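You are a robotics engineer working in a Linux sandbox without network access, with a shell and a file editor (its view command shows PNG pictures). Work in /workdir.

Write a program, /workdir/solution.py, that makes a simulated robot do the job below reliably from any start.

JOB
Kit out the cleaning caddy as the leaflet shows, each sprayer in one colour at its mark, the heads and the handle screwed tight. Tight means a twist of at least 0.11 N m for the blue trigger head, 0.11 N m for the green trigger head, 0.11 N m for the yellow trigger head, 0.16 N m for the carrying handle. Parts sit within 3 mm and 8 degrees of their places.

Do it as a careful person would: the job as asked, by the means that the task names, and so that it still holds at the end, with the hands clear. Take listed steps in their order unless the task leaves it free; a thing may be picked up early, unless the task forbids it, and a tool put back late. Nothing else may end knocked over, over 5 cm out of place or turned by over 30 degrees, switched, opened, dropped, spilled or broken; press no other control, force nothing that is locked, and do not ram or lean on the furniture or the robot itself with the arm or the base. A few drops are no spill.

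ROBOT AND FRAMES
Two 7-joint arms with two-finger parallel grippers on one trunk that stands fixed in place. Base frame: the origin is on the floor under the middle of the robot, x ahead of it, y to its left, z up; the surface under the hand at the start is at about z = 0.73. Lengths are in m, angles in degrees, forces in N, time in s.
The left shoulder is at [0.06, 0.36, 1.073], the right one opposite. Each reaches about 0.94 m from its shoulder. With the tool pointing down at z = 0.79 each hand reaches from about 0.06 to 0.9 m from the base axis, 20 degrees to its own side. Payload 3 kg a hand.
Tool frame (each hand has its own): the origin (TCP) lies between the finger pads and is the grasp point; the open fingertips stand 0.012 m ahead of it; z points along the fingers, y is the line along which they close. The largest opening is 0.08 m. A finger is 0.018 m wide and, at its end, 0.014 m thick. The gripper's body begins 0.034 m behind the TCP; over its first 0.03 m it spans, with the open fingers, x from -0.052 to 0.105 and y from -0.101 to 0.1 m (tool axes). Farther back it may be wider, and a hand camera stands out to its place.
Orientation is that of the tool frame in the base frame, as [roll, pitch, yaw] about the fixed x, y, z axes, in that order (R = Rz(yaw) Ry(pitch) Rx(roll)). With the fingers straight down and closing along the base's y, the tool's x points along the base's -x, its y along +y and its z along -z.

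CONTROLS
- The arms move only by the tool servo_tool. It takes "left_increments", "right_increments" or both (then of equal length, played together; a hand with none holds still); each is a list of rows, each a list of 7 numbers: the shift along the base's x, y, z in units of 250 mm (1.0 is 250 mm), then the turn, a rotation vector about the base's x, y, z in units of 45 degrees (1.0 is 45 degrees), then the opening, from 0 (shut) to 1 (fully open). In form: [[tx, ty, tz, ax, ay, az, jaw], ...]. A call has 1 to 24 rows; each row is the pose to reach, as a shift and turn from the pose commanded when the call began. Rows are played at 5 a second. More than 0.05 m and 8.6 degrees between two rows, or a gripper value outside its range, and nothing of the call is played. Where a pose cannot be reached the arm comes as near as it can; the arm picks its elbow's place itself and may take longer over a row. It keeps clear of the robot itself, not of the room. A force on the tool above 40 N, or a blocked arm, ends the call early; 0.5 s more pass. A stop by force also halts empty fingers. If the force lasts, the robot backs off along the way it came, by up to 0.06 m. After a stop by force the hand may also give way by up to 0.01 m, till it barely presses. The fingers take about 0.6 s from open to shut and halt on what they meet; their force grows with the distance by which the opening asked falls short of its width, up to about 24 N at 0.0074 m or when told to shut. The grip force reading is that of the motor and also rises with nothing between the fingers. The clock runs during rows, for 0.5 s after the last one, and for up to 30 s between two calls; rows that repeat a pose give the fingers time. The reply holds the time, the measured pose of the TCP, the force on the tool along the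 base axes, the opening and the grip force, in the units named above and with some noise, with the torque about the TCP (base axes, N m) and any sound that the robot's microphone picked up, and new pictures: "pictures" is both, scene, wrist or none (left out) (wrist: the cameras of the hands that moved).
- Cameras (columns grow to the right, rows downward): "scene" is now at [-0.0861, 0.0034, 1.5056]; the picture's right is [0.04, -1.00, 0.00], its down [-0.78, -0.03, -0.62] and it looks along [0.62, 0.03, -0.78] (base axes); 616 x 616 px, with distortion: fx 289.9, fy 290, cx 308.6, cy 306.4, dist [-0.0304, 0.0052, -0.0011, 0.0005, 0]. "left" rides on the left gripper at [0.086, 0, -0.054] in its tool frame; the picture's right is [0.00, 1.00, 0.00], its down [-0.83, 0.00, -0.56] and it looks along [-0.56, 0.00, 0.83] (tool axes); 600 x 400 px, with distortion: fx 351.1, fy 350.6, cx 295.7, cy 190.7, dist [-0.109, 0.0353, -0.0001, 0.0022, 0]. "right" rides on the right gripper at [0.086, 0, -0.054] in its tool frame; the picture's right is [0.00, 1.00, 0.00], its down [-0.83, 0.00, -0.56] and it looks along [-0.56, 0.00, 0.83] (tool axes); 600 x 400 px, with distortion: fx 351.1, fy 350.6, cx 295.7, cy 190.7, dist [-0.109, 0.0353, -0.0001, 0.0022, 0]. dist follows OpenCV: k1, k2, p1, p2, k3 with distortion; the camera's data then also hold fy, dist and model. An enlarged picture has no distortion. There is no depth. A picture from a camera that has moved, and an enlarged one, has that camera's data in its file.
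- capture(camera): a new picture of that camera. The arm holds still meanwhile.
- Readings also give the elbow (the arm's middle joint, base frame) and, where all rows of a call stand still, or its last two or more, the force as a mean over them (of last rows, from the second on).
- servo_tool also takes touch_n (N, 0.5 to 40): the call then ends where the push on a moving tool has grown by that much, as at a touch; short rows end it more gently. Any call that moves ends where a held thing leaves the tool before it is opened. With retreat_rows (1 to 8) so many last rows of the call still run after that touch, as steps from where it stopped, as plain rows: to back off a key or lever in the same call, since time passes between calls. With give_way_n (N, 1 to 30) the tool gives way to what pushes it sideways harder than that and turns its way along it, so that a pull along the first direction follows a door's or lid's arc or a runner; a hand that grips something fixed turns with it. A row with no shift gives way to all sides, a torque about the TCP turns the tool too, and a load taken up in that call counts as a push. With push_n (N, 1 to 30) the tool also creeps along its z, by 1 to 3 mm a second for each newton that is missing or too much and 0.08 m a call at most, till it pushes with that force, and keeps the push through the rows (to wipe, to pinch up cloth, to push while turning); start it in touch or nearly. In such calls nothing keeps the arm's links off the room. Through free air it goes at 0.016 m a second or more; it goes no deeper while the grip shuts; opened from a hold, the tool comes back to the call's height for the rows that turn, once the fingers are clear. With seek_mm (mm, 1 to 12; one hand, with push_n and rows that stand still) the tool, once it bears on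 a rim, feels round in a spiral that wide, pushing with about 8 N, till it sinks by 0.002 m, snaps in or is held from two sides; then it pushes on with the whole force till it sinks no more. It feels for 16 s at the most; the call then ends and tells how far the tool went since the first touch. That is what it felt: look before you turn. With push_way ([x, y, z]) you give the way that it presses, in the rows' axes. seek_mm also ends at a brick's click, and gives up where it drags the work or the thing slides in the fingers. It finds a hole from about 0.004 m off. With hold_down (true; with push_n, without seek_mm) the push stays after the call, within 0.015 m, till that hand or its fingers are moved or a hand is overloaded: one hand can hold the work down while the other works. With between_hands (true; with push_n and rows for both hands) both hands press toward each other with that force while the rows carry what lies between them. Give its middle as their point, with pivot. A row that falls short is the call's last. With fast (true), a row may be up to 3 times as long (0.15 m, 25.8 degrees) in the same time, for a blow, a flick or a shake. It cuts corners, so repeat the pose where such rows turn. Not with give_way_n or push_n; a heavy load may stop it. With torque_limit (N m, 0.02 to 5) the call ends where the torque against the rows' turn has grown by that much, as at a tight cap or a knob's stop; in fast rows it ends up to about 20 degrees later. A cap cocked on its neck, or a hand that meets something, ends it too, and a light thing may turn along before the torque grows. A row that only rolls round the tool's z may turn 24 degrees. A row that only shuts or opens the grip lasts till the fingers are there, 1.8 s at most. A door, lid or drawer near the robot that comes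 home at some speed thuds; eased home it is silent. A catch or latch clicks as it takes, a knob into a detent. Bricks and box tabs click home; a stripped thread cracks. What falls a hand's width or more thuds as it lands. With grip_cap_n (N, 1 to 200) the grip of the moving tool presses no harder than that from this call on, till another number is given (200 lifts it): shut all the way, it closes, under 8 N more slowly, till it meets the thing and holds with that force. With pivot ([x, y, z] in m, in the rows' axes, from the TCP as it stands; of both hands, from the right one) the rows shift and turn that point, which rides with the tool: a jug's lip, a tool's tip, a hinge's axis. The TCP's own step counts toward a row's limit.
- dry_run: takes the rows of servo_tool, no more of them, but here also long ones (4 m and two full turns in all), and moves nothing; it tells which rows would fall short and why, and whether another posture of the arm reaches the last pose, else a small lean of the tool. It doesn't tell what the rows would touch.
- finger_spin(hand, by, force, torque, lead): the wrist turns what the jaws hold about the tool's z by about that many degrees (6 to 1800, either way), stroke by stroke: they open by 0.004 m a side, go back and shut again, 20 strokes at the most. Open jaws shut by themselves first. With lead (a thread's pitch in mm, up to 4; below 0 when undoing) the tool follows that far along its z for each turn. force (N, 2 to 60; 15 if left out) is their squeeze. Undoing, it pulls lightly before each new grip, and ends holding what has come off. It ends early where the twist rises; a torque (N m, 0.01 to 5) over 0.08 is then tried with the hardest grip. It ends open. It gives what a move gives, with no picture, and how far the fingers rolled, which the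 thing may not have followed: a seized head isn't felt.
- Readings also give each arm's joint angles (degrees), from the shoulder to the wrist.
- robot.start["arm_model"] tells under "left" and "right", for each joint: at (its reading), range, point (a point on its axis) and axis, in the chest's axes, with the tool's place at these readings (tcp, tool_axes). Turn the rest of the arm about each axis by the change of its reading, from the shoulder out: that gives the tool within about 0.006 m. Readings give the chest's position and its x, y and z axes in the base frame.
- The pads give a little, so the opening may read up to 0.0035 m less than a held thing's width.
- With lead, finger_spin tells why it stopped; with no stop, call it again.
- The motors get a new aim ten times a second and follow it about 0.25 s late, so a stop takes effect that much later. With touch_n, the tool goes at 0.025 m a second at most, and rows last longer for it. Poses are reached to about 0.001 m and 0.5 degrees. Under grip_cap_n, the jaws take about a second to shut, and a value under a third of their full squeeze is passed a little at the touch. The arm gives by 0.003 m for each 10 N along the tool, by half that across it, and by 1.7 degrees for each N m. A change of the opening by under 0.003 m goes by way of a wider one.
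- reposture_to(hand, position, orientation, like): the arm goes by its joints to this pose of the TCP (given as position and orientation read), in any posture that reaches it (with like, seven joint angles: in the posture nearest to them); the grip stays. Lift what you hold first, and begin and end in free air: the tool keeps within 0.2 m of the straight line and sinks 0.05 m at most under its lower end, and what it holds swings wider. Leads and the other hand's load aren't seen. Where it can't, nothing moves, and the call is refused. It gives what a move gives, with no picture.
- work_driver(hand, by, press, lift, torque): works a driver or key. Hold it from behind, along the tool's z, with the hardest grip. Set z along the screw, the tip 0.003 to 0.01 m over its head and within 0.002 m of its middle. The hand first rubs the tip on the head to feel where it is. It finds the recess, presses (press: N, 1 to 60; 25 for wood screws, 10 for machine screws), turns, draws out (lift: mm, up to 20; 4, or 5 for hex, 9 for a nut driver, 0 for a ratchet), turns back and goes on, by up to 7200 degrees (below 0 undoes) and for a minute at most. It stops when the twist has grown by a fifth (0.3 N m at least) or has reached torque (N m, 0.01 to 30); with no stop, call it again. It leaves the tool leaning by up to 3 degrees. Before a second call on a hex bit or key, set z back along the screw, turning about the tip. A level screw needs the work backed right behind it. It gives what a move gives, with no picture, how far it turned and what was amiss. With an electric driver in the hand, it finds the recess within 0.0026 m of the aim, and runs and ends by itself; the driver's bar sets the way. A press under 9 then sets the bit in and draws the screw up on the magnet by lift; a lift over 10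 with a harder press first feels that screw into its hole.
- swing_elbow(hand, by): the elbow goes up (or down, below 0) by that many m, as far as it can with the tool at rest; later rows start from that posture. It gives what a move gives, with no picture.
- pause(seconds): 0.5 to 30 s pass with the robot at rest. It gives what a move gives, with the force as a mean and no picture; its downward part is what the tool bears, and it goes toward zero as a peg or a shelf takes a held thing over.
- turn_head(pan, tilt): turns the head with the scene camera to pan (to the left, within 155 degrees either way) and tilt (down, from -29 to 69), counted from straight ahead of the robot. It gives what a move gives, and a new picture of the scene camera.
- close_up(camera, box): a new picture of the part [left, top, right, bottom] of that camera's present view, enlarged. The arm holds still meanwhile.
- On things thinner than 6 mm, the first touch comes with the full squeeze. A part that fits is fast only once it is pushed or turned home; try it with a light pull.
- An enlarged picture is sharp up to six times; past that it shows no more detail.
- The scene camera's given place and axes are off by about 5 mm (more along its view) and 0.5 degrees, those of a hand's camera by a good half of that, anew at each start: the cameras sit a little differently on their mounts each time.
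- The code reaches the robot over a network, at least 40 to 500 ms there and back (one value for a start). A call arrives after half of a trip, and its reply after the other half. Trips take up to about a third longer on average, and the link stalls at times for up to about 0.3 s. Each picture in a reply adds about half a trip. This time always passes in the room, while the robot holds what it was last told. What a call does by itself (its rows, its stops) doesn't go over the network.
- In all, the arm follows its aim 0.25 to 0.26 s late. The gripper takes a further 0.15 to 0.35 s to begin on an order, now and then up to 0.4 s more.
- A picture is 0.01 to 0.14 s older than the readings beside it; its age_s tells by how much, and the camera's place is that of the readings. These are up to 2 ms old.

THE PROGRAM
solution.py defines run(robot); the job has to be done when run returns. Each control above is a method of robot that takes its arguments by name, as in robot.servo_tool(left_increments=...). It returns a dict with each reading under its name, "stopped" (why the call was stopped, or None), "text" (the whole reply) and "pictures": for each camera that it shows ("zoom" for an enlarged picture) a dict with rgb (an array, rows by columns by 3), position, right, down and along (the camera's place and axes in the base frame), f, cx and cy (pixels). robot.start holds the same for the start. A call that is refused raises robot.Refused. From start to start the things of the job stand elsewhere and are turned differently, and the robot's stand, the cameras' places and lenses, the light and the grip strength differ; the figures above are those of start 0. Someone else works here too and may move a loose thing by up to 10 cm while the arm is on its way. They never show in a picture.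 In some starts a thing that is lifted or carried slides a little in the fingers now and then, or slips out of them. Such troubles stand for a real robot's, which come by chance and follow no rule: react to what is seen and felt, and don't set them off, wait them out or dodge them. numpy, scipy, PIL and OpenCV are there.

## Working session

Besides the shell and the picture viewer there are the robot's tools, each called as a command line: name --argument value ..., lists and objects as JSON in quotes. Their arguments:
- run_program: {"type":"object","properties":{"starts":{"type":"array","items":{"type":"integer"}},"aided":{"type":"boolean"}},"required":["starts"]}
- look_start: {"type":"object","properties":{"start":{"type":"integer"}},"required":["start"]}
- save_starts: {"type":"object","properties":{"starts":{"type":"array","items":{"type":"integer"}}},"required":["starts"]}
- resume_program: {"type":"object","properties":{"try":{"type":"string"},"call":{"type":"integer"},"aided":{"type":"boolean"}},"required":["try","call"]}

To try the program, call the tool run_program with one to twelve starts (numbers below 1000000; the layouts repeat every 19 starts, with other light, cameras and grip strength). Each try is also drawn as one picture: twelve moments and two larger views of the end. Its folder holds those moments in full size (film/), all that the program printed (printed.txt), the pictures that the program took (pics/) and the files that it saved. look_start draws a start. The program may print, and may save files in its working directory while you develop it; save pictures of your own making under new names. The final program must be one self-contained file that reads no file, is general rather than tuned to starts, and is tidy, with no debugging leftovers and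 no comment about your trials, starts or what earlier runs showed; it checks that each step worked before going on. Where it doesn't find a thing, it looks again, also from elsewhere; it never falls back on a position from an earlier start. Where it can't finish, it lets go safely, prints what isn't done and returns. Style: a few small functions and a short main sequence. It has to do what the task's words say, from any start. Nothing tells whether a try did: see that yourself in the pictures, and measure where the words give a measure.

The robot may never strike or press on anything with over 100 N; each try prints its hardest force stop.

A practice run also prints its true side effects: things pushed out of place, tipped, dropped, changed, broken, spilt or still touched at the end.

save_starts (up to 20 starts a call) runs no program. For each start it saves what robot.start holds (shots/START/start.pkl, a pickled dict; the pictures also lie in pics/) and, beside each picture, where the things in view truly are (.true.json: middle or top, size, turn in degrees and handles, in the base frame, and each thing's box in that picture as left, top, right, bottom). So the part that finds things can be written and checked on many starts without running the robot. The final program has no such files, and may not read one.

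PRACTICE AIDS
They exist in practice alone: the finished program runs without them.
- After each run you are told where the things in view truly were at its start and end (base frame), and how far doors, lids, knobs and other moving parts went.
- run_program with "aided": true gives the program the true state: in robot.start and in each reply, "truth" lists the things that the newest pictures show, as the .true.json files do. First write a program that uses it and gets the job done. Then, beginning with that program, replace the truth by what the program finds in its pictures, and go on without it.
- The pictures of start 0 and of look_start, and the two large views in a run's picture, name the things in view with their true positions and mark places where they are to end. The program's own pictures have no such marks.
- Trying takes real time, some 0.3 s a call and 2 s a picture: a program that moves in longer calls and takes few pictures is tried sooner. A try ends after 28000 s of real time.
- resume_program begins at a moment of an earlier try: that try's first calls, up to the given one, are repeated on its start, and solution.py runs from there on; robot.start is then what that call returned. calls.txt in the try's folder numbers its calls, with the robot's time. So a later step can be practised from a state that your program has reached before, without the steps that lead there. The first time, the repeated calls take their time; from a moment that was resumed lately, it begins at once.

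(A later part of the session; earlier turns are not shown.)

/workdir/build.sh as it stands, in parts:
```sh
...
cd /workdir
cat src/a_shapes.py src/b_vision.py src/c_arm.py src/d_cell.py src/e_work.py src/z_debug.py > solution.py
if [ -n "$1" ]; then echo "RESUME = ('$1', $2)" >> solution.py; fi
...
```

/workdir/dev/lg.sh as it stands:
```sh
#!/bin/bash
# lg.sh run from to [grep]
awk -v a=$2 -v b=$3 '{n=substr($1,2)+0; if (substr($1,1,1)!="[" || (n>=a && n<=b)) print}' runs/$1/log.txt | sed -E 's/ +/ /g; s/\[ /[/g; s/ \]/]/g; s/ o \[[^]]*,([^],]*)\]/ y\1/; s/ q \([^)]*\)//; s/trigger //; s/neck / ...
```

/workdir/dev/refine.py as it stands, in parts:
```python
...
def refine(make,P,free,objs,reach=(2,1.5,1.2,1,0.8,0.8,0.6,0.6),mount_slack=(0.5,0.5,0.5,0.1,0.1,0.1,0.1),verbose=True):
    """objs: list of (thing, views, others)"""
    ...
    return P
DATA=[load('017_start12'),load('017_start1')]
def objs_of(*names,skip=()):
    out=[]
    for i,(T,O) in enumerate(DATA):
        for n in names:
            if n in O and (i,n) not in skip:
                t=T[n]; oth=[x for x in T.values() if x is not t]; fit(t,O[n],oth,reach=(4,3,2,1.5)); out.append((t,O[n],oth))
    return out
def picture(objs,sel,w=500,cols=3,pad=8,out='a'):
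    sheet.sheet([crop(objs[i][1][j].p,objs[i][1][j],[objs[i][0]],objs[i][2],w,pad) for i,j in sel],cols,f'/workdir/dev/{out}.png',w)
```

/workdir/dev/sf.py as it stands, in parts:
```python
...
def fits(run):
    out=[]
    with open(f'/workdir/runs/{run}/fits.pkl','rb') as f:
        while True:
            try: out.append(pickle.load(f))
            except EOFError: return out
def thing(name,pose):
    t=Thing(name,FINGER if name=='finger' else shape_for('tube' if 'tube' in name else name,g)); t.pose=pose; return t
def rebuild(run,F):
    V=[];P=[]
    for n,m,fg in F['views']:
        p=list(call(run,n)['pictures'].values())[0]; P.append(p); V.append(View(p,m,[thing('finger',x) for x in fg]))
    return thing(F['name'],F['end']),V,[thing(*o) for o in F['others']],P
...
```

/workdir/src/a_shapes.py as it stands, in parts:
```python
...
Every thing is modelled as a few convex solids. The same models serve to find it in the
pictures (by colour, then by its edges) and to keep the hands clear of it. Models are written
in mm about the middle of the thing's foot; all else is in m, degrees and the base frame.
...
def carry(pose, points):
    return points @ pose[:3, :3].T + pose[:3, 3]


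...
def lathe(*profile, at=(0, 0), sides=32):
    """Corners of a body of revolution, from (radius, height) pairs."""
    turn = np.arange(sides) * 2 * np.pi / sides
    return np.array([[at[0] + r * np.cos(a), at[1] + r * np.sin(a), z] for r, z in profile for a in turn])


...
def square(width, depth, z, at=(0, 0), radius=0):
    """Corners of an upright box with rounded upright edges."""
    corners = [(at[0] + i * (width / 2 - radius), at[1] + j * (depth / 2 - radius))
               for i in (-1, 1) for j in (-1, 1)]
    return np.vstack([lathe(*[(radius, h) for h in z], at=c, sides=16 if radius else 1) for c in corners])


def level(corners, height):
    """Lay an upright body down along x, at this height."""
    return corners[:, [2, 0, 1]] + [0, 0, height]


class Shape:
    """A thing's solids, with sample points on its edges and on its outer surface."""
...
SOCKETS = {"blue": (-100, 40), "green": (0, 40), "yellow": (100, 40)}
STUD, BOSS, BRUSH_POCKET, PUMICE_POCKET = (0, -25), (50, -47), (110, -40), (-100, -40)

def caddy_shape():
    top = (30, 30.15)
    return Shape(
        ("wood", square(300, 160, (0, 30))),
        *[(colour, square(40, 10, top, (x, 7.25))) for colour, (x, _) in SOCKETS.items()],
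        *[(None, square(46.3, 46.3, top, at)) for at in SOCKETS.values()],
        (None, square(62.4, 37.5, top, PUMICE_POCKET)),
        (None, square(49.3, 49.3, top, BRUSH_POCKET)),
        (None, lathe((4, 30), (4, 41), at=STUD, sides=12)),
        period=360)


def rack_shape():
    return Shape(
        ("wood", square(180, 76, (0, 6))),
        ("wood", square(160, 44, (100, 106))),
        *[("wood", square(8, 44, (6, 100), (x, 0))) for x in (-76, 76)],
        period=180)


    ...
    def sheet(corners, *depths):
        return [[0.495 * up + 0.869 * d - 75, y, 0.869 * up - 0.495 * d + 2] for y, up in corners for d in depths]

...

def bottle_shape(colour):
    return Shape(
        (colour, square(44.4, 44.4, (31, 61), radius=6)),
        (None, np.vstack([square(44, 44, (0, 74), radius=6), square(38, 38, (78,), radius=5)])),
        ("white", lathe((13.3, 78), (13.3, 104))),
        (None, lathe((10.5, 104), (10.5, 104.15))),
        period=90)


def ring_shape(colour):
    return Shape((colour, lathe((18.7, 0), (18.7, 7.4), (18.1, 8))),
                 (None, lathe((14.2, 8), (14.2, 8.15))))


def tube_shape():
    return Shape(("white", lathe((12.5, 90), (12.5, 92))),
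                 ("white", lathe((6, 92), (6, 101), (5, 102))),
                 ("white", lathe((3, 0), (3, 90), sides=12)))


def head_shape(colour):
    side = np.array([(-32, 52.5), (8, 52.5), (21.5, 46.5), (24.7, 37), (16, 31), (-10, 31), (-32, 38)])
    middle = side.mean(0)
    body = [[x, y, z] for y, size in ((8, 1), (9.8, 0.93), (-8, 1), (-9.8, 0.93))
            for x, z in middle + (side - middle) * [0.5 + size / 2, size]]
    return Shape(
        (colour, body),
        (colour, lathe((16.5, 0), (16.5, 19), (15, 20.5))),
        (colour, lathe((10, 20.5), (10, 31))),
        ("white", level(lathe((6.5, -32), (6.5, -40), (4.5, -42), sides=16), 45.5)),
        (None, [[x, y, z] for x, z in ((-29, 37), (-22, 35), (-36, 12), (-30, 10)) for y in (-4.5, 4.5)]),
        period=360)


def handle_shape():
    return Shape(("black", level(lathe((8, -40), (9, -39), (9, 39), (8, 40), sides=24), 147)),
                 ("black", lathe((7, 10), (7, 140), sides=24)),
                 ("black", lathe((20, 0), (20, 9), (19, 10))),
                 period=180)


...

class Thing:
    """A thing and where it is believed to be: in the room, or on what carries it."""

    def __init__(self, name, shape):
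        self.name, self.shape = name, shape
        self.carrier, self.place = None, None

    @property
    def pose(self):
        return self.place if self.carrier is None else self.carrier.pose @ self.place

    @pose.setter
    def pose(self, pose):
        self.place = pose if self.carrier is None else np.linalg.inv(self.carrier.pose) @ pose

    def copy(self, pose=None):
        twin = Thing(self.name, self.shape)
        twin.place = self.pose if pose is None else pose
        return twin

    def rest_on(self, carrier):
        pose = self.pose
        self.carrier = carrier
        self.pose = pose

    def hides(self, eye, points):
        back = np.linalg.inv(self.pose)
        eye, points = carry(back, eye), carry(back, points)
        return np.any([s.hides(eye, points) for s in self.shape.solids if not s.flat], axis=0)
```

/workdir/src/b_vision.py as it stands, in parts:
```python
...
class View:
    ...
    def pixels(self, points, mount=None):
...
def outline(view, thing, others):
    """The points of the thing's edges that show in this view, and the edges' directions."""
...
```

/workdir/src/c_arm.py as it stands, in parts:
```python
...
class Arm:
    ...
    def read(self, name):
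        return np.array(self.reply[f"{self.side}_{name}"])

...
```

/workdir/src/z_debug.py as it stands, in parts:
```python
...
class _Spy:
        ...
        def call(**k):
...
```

View /workdir/dev/a.png

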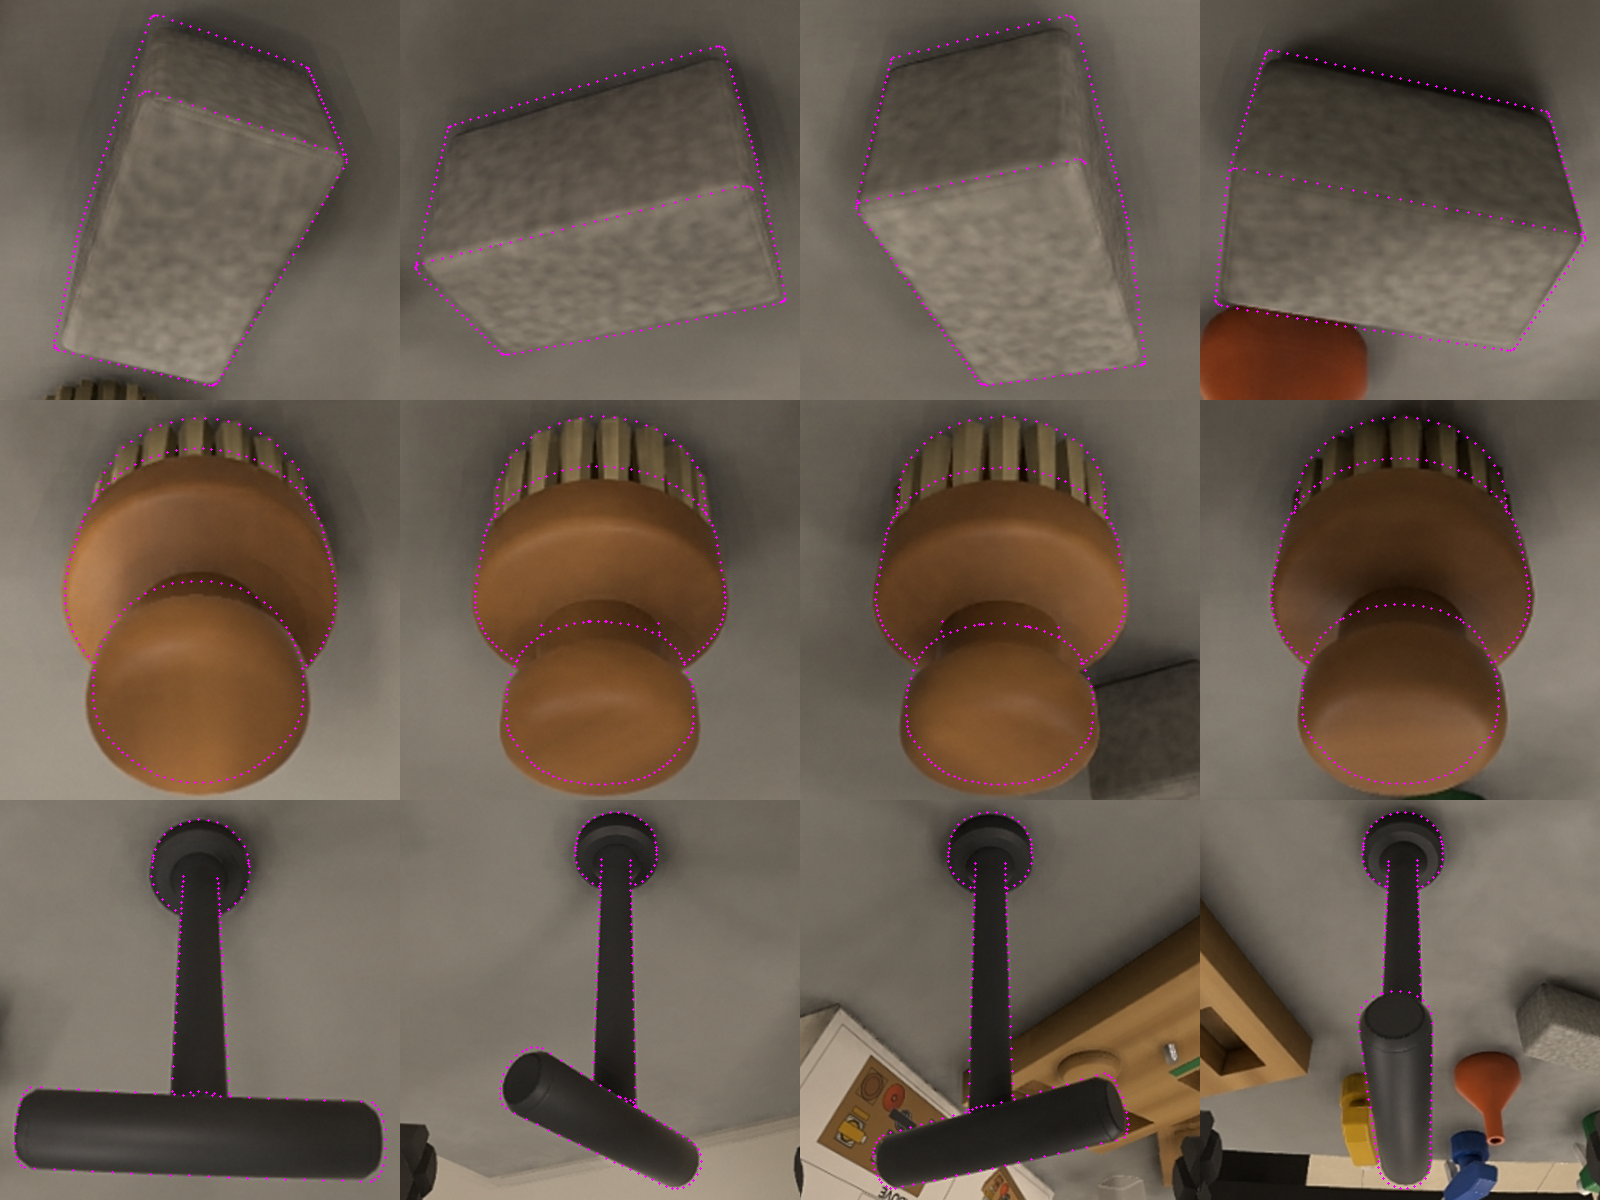

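```bash
cd /workdir && cat > dev/r4.py <<'EOF'
from refine import *
def pum(w,d,h,r,c): return Shape(("stone", np.vstack([square(w,d,(c,h-c),radius=r),square(w-2*c,d-2*c,(0,h),radius=1)])), period=180)
o1=objs_of('pumice'); refine(pum,dict(w=60,d=35,h=36,r=3,c=1.5),['w','d','h','r','c'],o1)
def brush(r,z0,z1,r2,z2,nr,k0,h0,k1,h1,k2,h2,k3,h3,b0,b1):
    return Shape(("wood", lathe((r, z0), (r, z1), (r2, z2))),("wood", lathe((nr, z2), (nr, 46))),
                 ("wood", lathe((nr, 45), (k0, h0), (k1, h1), (k2, h2), (k3, h3))),(None, lathe((b0, 0), (b1, z0))))
P=dict(r=23,z0=19,z1=30,r2=20,z2=33,nr=10.5,k0=15.5,h0=49,k1=16,h1=55,k2=13.5,h2=59.5,k3=7,h3=61,b0=22,b1=21)
o2=objs_of('brush'); refine(brush,P,list(P),o2,reach=(3,2,2,1.5,1.5,1.2,1,0.8,0.8,0.6,0.6))
def handle(r,l,c,h,sr,fr,fh,f2,f3):
    return Shape(("black", level(lathe((r-c, -l), (r, -l+c), (r, l-c), (r-c, l), sides=24), h)),("black", lathe((sr, f3), (sr, 140), sides=24)),("black", lathe((fr, 0), (fr, fh), (f2, f3))),period=180)
P=dict(r=9,l=40,c=2,h=147,sr=7,fr=20,fh=8,f2=12,f3=12)
o3=objs_of('handle'); refine(handle,P,['r','l','c','h','sr','fr','fh'],o3)
picture(o1+o2+o3,[(0,0),(1,1),(2,1),(3,3),(4,0),(5,1)],300,cols=6,out='b')
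o=objs_of('caddy')
def cut(v,t,at,w=500,half=0.06):
    c=carry(t.pose,np.array(at)/1000); px=v.pixels(c); h=2*half*v.focal[0]/np.linalg.norm(c-v.eye); s=w/h; o=px-h/2
    im=cv2.warpAffine(v.p['rgb'][...,::-1],np.array([[s,0,-o[0]*s],[0,s,-o[1]*s]]),(w,w),flags=cv2.INTER_CUBIC)
    for u in v.pixels(outline(v,t,[])[0]): cv2.circle(im,tuple(((u-o)*s).round().astype(int)),1,(255,0,255),-1)
    return im
sheet.sheet([cut(o[i][1][j],o[i][0],(55,-35,30),half=0.085) for i,j in ((0,0),(0,1),(0,2),(0,3),(1,0),(1,2))],3,'/workdir/dev/a.png',500)
EOF
cd dev && python r4.py
```

```text
q 0.66 w=59.7(0.2) d=34.7(0.1) h=36.3(0.3) r=2.7(0.2) c=2.1(0.2)
{'rt1r': array([-0.11, -0.28, -0.13,  0.  , -0.04,  0.01, -0.  ]), 't12r': array([-0.13, -0.58,  0.17,  0.03,  0.01,  0.01,  0.01])}
q 0.85 r=23.2(0.1) z0=20.2(0.2) z1=30.5(0.2) r2=20.9(1.2) z2=33.4(1.3) nr=10.8(0.1) k0=15.8(0.1) h0=50.2(0.2) k1=15.8(0.1) h1=56.8(0.3) k2=14.6(0.1) h2=59.2(0.2) k3=7.0(2.0) h3=61.0(2.0) b0=22.0(0.1) b1=23.2(0.1)
{'rt1r': array([-0.14,  0.13, -0.17, -0.01,  0.02,  0.01, -0.01]), 't12r': array([-0.17, -0.19,  0.31,  0.02, -0.  ,  0.01,  0.02])}
q 0.86 r=8.7(0.0) l=39.8(0.1) c=2.1(0.2) h=146.5(0.2) sr=6.6(0.0) fr=20.0(0.1) fh=10.1(0.3)
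{'rt1r': array([-0.35, -0.18, -0.22,  0.05,  0.01,  0.04, -0.02]), 't12r': array([-0.12, -0.35, -0.01,  0.05,  0.02,  0.01, -0.  ])}
```

View /workdir/dev/a.png

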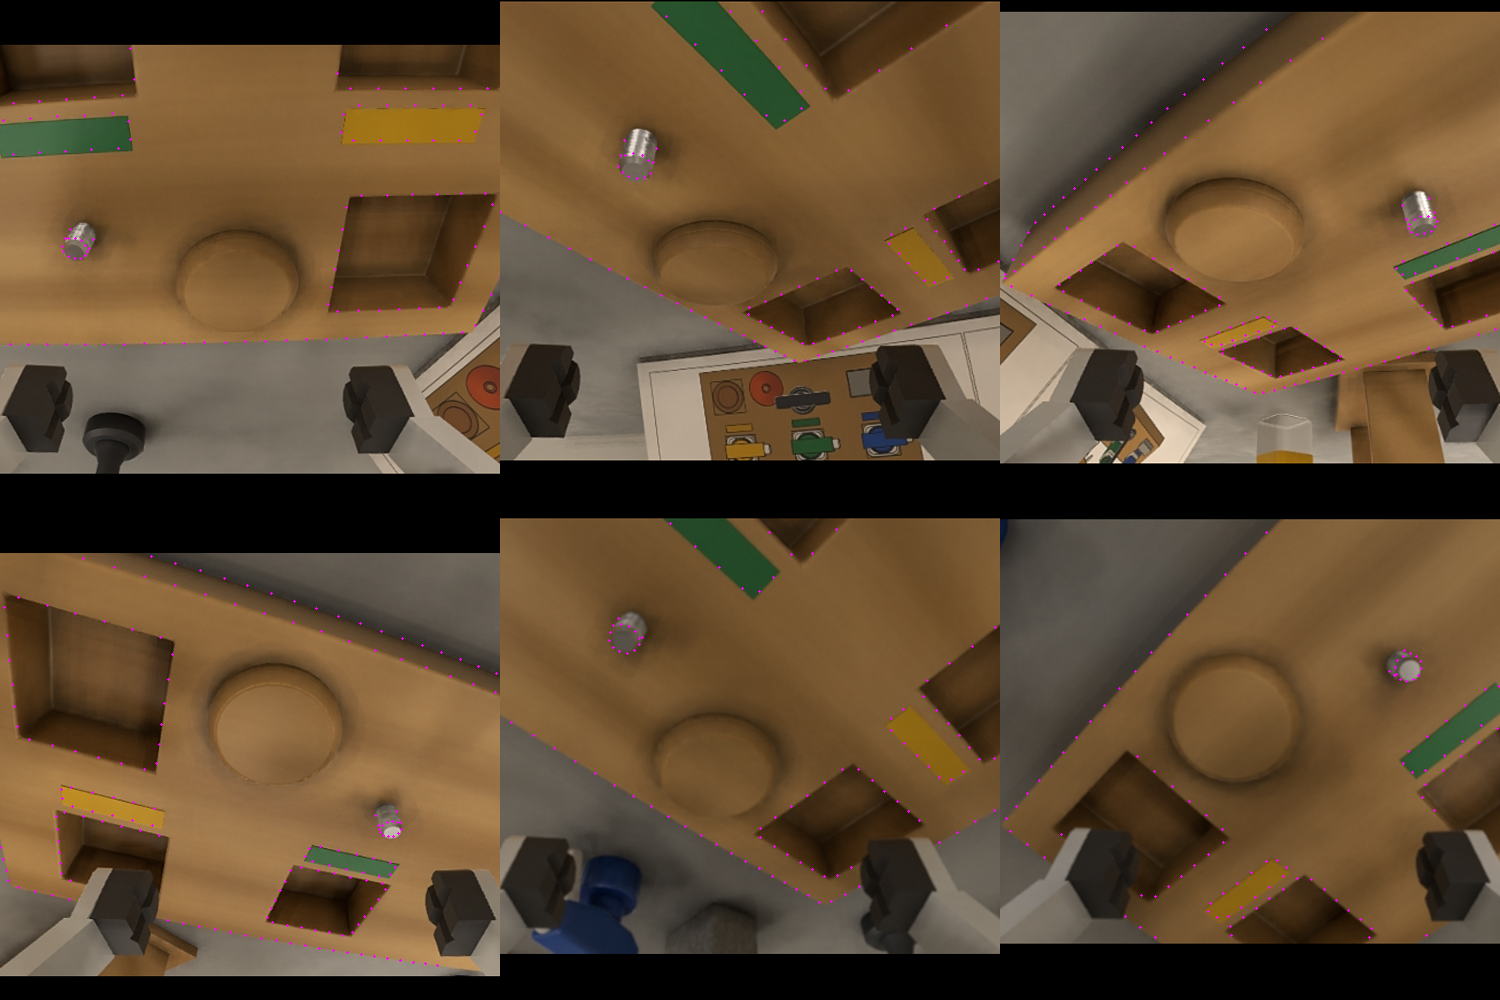

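```bash
cd /workdir && cat > dev/r5.py <<'EOF'
from refine import *
def caddy(**p):
    g=type('P',(),p); top=(g.h,g.h+.15); S={"blue":(-g.sx,g.sy),"green":(0,g.sy),"yellow":(g.sx,g.sy)}
    return Shape(("wood", square(300,160,(0,g.h))),
        *[(c, square(g.mw,g.md,top,(x,g.my))) for c,(x,_) in S.items()],
        *[(None, square(g.sw,g.sw,top,at)) for at in S.values()],
        (None, square(g.pw,g.pd,top,(g.px,g.py))),(None, square(g.bw,g.bw,top,(g.bx,g.by))),
        (None, lathe((g.tr,g.h),(g.tr,g.th-1),(g.tr-1,g.th),at=(g.tx,g.ty),sides=12)),
        (None, lathe((g.orr,g.h),(g.orr,g.h+.15),at=(g.ox,g.oy))) if FLAT else (None, lathe((g.orr,g.h+0.5),(g.orr,g.oh-g.oc),(g.orr-g.oc,g.oh),at=(g.ox,g.oy))),period=360)
P=dict(h=30,sx=100,sy=40,mw=40,md=10,my=7.25,sw=46.3,pw=62.4,pd=37.5,px=-100,py=-40,bw=49.3,bx=110,by=-40,tr=4,th=42,tx=0,ty=-25,orr=21.5,ox=50,oy=-47,oh=38,oc=2)
o=objs_of('caddy')
for run in ('017_start12','017_start1'):
    F=[f for f in fits(run) if f['name']=='caddy' and len(f['slack'])>6 and f['slack'][0]>0]
    for f in F:
        t,V,O,Ps=rebuild(run,f)
        for v,p,(n,_,_) in zip(V,Ps,f['views']): v.p=p; v.run=run; v.side=list(call(run,n)['pictures'])[0]
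        o.append((t,V[3:],[thing(n,x.pose) for n,x in DATA[run!='017_start12'][0].items() if n!='caddy']))
FLAT=False
P=refine(caddy,P,list(P),o,reach=(3,2,2,1.5,1.5,1.2,1,0.8,0.8,0.6,0.6))
def cut(v,t,at,w=500,half=0.06,extra=None):
    c=carry(t.pose,np.array(at)/1000); px=v.pixels(c); h=2*half*v.focal[0]/np.linalg.norm(c-v.eye); s=w/h; o=px-h/2
    im=cv2.warpAffine(v.p['rgb'][...,::-1],np.array([[s,0,-o[0]*s],[0,s,-o[1]*s]]),(w,w),flags=cv2.INTER_CUBIC)
    im=cv2.convertScaleAbs(im,alpha=1.5)
    for u in v.pixels(outline(v,t,[])[0]): cv2.circle(im,tuple(((u-o)*s).round().astype(int)),1,(255,0,255),-1)
    for u in v.pixels(carry(t.pose,extra/1000)): cv2.circle(im,tuple(((u-o)*s).round().astype(int)),2,(0,255,0),-1)
    return im
ex=np.vstack([square(49.3,49.3,(8,),(110,-40)),square(62.4,37.5,(8,),(-100,-40))])
sheet.sheet([cut(o[i][1][j],o[i][0],at,400,0.065,ex) for i,j,at in ((0,0,(80,-42,30)),(0,1,(80,-42,30)),(1,0,(80,-42,30)),(2,0,(-100,-40,30)),(3,2,(-100,-40,30)),(4,0,(-100,-40,30)))],3,'/workdir/dev/a.png',400)
EOF
cd dev && python r5.py
```

```text
q 0.87 h=29.6(0.1) sx=100.1(0.1) sy=39.9(0.1) mw=39.9(0.2) md=9.8(0.1) my=7.0(0.1) sw=45.9(0.1) pw=62.1(0.3) pd=37.0(0.2) px=-100.1(0.2) py=-40.1(0.1) bw=49.0(0.1) bx=110.1(0.1) by=-40.0(0.1) tr=3.6(0.1) th=42.4(0.2) tx=0.0(0.1) ty=-25.0(0.1) orr=21.4(0.1) ox=50.0(0.1) oy=-47.2(0.1) oh=38.1(0.7) oc=3.7(0.7)
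{'rt1l': array([ 0.09, -0.17,  0.22,  0.  , -0.02, -0.02,  0.02]), 'rt1r': array([-0.32, -0.33,  0.46, -0.01,  0.05, -0.  ,  0.  ]), 't12l': array([ 0.05, -0.15,  0.23,  0.01, -0.01,  0.  ,  0.02]), 't12r': array([-0.12, -0.77,  0.09, -0.08,  0.02, -0.04,  0.12])}
```

View /workdir/dev/a.png

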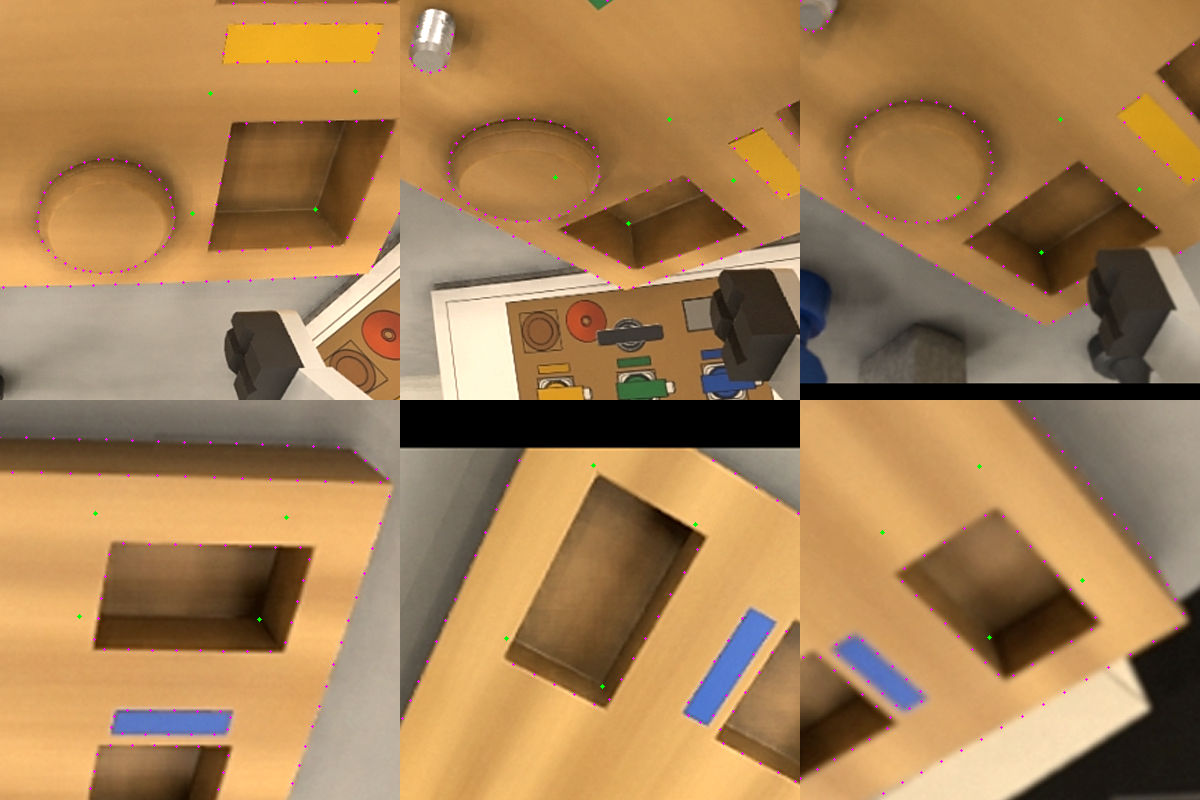

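```bash
cd /workdir && python - <<'EOF'
import re
s=open('src/a_shapes.py').read()
a=s.index('def caddy_shape():'); b=s.index('def rack_shape():')
s=s[:a]+'''def caddy_shape():
    top = (29.8, 29.95)
    return Shape(
        ("wood", square(300, 160, (0, 29.8))),
        *[(colour, square(40, 10, top, (x, 7))) for colour, (x, _) in SOCKETS.items()],
        *[(None, square(46, 46, top, at)) for at in SOCKETS.values()],
        (None, square(62, 37, top, PUMICE_POCKET)),
        (None, square(49, 49, top, BRUSH_POCKET)),
        (None, lathe((3.7, 30), (3.7, 41.3), (2.8, 42.2), at=STUD, sides=12)),
        (None, lathe((21.4, 30.4), (21.4, 34.5), (18.5, 37.5), at=BOSS)),
        period=360)


'''+s[b:]
a=s.index('def bottle_shape(colour):'); b=s.index('class Thing:')
s=s[:a]+'''def bottle_shape(colour):
    return Shape(
        (colour, square(44.7, 44.7, (33.2, 63), radius=8.6)),
        (None, np.vstack([square(44, 44, (0, 73.8), radius=8), square(37, 37, (78,), radius=5)])),
        ("white", lathe((13.7, 78), (13.7, 104))),
        (None, lathe((10.6, 104), (10.6, 104.15))),
        period=90)


def ring_shape(colour):
    return Shape((colour, lathe((19.1, 0), (19.1, 6.6), (18.7, 7))),
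                 (None, lathe((14.1, 7), (14.1, 7.15))))


def tube_shape():
    return Shape(("white", lathe((12.7, 90.5), (12.7, 92.2))),
                 ("white", lathe((6, 92.2), (6, 101.4), (5, 102.4))),
                 ("white", lathe((3.1, 0.4), (3.1, 90.5), sides=12)))


def head_shape(colour):
    side = np.array([(-32.8, 52.4), (8.3, 52.6), (22.7, 46.9), (25.1, 35.3), (12.4, 29.2), (-10, 29.3), (-32.8, 37.8)])
    middle = side.mean(0)
    body = [[x, y, z] for y, size in ((8.4, 1), (9.3, 0.93), (-8.4, 1), (-9.3, 0.93))
            for x, z in middle + (side - middle) * [0.5 + size / 2, size]]
    return Shape(
        (colour, body),
        (colour, lathe((17, 0), (17, 17.5), (15.5, 19))),
        (colour, lathe((10.6, 19), (10.6, 29.3))),
        ("white", level(lathe((7.2, -32.8), (7.2, -40.9), (5.2, -42.9), sides=16), 45.5)),
        (None, [[x, y, z] for x, z in ((-29.3, 37), (-22.6, 35), (-37.3, 10.5), (-31.2, 8.5)) for y in (-4.9, 4.9)]),
        period=360)


def handle_shape():
    return Shape(("black", level(lathe((6.7, -40), (8.7, -38), (8.7, 38), (6.7, 40), sides=24), 146.5)),
                 ("black", lathe((6.6, 12), (6.6, 140), sides=24)),
                 ("black", lathe((20, 0), (20, 10), (12, 12))),
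                 period=180)


def funnel_shape():
    return Shape(("orange", lathe((25, 0), (25.2, 11.3), (6.3, 36.4))),
                 ("orange", lathe((6.3, 35), (6, 58.2))),
                 (None, lathe((3.7, 58.2), (3.7, 58.35))))


def brush_shape():
    return Shape(("wood", lathe((23.2, 20.2), (23.2, 30.5), (21, 33))),
                 ("wood", lathe((10.8, 33), (10.8, 46))),
                 ("wood", lathe((10.8, 45), (15.8, 50.2), (15.8, 56.8), (14.6, 59.2), (7, 60.5))),
                 (None, lathe((22, 0), (23, 20.2))))


def pumice_shape():
    return Shape(("stone", np.vstack([square(59.8, 34.8, (2, 34.2), radius=2.7), square(55.6, 30.6, (0, 36.2), radius=1)])),
                 period=180)


'''+s[b:]
open('src/a_shapes.py','w').write(s)
EOF
grep -E "MOUNT|screwed|settled|plan" runs/016_start0/log.txt | cut -c1-150; dev/lg.sh 016_start0 18 36 '\] [LR] '
```

```text
[18 52] MOUNT blue bottle
[18 52] plan blue bottle (left 0.14 (53.91 29.66 0))
[26 108] settled blue bottle 0.75 [ 2.87 -0.23 -0.74] 0.43 89.65
[26 108] MOUNT green bottle
[26 108] plan green bottle (left 0.01 (29.91 29.72 0))
[34 136] settled green bottle 0.71 [ 2.94  0.94 -0.86] 0.57 90.47
[34 136] MOUNT yellow bottle
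[34 136] plan yellow bottle (left 0.50 (36.81 -45.28 0))
[42 163] settled yellow bottle 0.60 [ 0.95 -2.6  -1.4 ] 0.37 89.62
[42 163] MOUNT blue neck ring
[42 163] plan blue neck ring (left 1.07 (-22.51 -15.25 0))
[50 185] settled blue neck ring 0.89 [-0.8  -0.23  0.29] 2.88 84.43
[50 185] MOUNT green neck ring
[50 185] plan green neck ring (left 0.89 (-16.55 -15.29 0))
[58 208] settled green neck ring 0.91 [-1.5  -0.01  0.32] 3.03 84.49
[58 208] MOUNT yellow neck ring
[58 208] plan yellow neck ring (left 1.07 (-27.77 -30.32 0))
[67 249] settled yellow neck ring 0.91 [-0.26  1.75 -0.57] 3.30 89.26
[67 249] MOUNT dip tube of the blue bottle
[67 249] plan dip tube of the blue bottle (left 0.12 (-42.10 -45.29 0))
[71 260] plan dip tube of the blue bottle (left 0.09 (-56.93 -60.29 0))
[80 279] settled dip tube of the blue bottle 0.59 [-0.29  0.32  2.74] 1.58 -179.84
[80 279] MOUNT dip tube of the green bottle
[80 279] plan dip tube of the green bottle (left 0.03 (-57.09 -60.39 0))
[89 300] settled dip tube of the green bottle 0.48 [-0.32  0.26  1.52] 0.74 179.31
[89 300] MOUNT dip tube of the yellow bottle
[89 300] plan dip tube of the yellow bottle (left 0.13 (-57.12 -45.38 0))
[98 324] settled dip tube of the yellow bottle 0.60 [ 0.01 -0.23  0.74] 0.07 -164.58
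[98 324] MOUNT blue trigger head
[98 324] plan blue trigger head (right 0.92 (96.87 104.73 0))
[129 399] screwed blue trigger head 729.52 (0 0.10 0.17 0.27 0.38)
[130 402] settled blue trigger head 0.76 [-0.96 -1.24  0.74] 1.29 -2.25
[130 402] MOUNT green trigger head
[130 402] plan green trigger head (right 0.14 (108.75 104.55 0))
    _save(cell); note("MOUNT", part.name); r = _mount(cell, part, *a, **k); part.done = True; return r
[18 52] L 13 p [0.5295,-0.0732,0.9639] y-129.9 F [0.2,-0.1,0.9] w 80.1 
[19 82] L 13 p [0.7015,0.2753,0.8638] y-125.8 F [0.5,-1.1,1.0] w 42.0 
[20 85] L 11 t6 p [0.6992,0.274,0.8245] y-120.3 F [0.4,0.2,-1.2] w 42.0 
[21 87] L 2 p [0.6991,0.274,0.8246] y-120.3 F [-0.8,-0.3,-0.2] w 25.9 
[22 91] L 16 p [0.6267,0.0921,0.8636] y-150.0 F [0.4,0.7,-0.8] w 25.9 
[23 93] L 1 p [0.6266,0.0931,0.8632] y-149.9 F [0.4,0.0,0.0] w 25.9 
[24 95] L 9 t4 p [0.6247,0.0926,0.8524] y-149.8 F [0.7,0.2,0.6] w 25.9 6 (left hand): the force on the tool changed by as much as was as 
[25 106] L 2 {'push_n': 6, 'seek_mm': 3} p [0.6275,0.0909,0.8331] y-151.4 F [-0.3,0.5,0.1] w 25.9 2 (left hand): it sank and bears again, or is held from two sides (the l
[26 108] L 7 p [0.6276,0.0918,0.8781] y-151.5 F [0.0,0.3,-0.3] w 39.6 
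[27 111] L 8 p [0.4444,0.0454,0.8649] y-150.3 F [-0.1,0.5,-0.3] w 41.7 
[28 114] L 11 t6 p [0.4473,0.0446,0.8244] y-150.8 F [0.6,0.2,-1.1] w 41.7 
[29 117] L 2 p [0.4473,0.0445,0.8243] y-150.8 F [-0.4,0.0,0.6] w 26.1 
[30 121] L 16 p [0.6263,-0.0067,0.8604] y-149.9 F [-0.1,0.2,-0.7] w 26.0 
[31 122] L 1 p [0.6266,-0.0059,0.8617] y-149.4 F [-0.1,0.2,1.2] w 26.0 
[32 124] L 9 t4 p [0.6258,-0.0073,0.8495] y-149.4 F [0.9,0.6,0.4] w 26.0 7 (left hand): the force on the tool changed by as much as was as 
[33 134] L 2 {'push_n': 6, 'seek_mm': 3} p [0.6298,-0.005,0.8327] y-150.4 F [-1.0,-1.1,-0.3] w 26.0 2 (left hand): it sank and bears again, or is held from two sides (the
[34 136] L 7 p [0.6302,-0.0043,0.8768] y-150.4 F [0.0,-1.1,-0.8] w 39.9 
[35 139] L 9 p [0.5333,0.2056,0.8653] y-143.3 F [0.0,0.0,-0.3] w 41.9 
[36 142] L 11 t6 p [0.5355,0.2052,0.8255] y-144.3 F [0.1,0.2,0.2] w 41.9 
```

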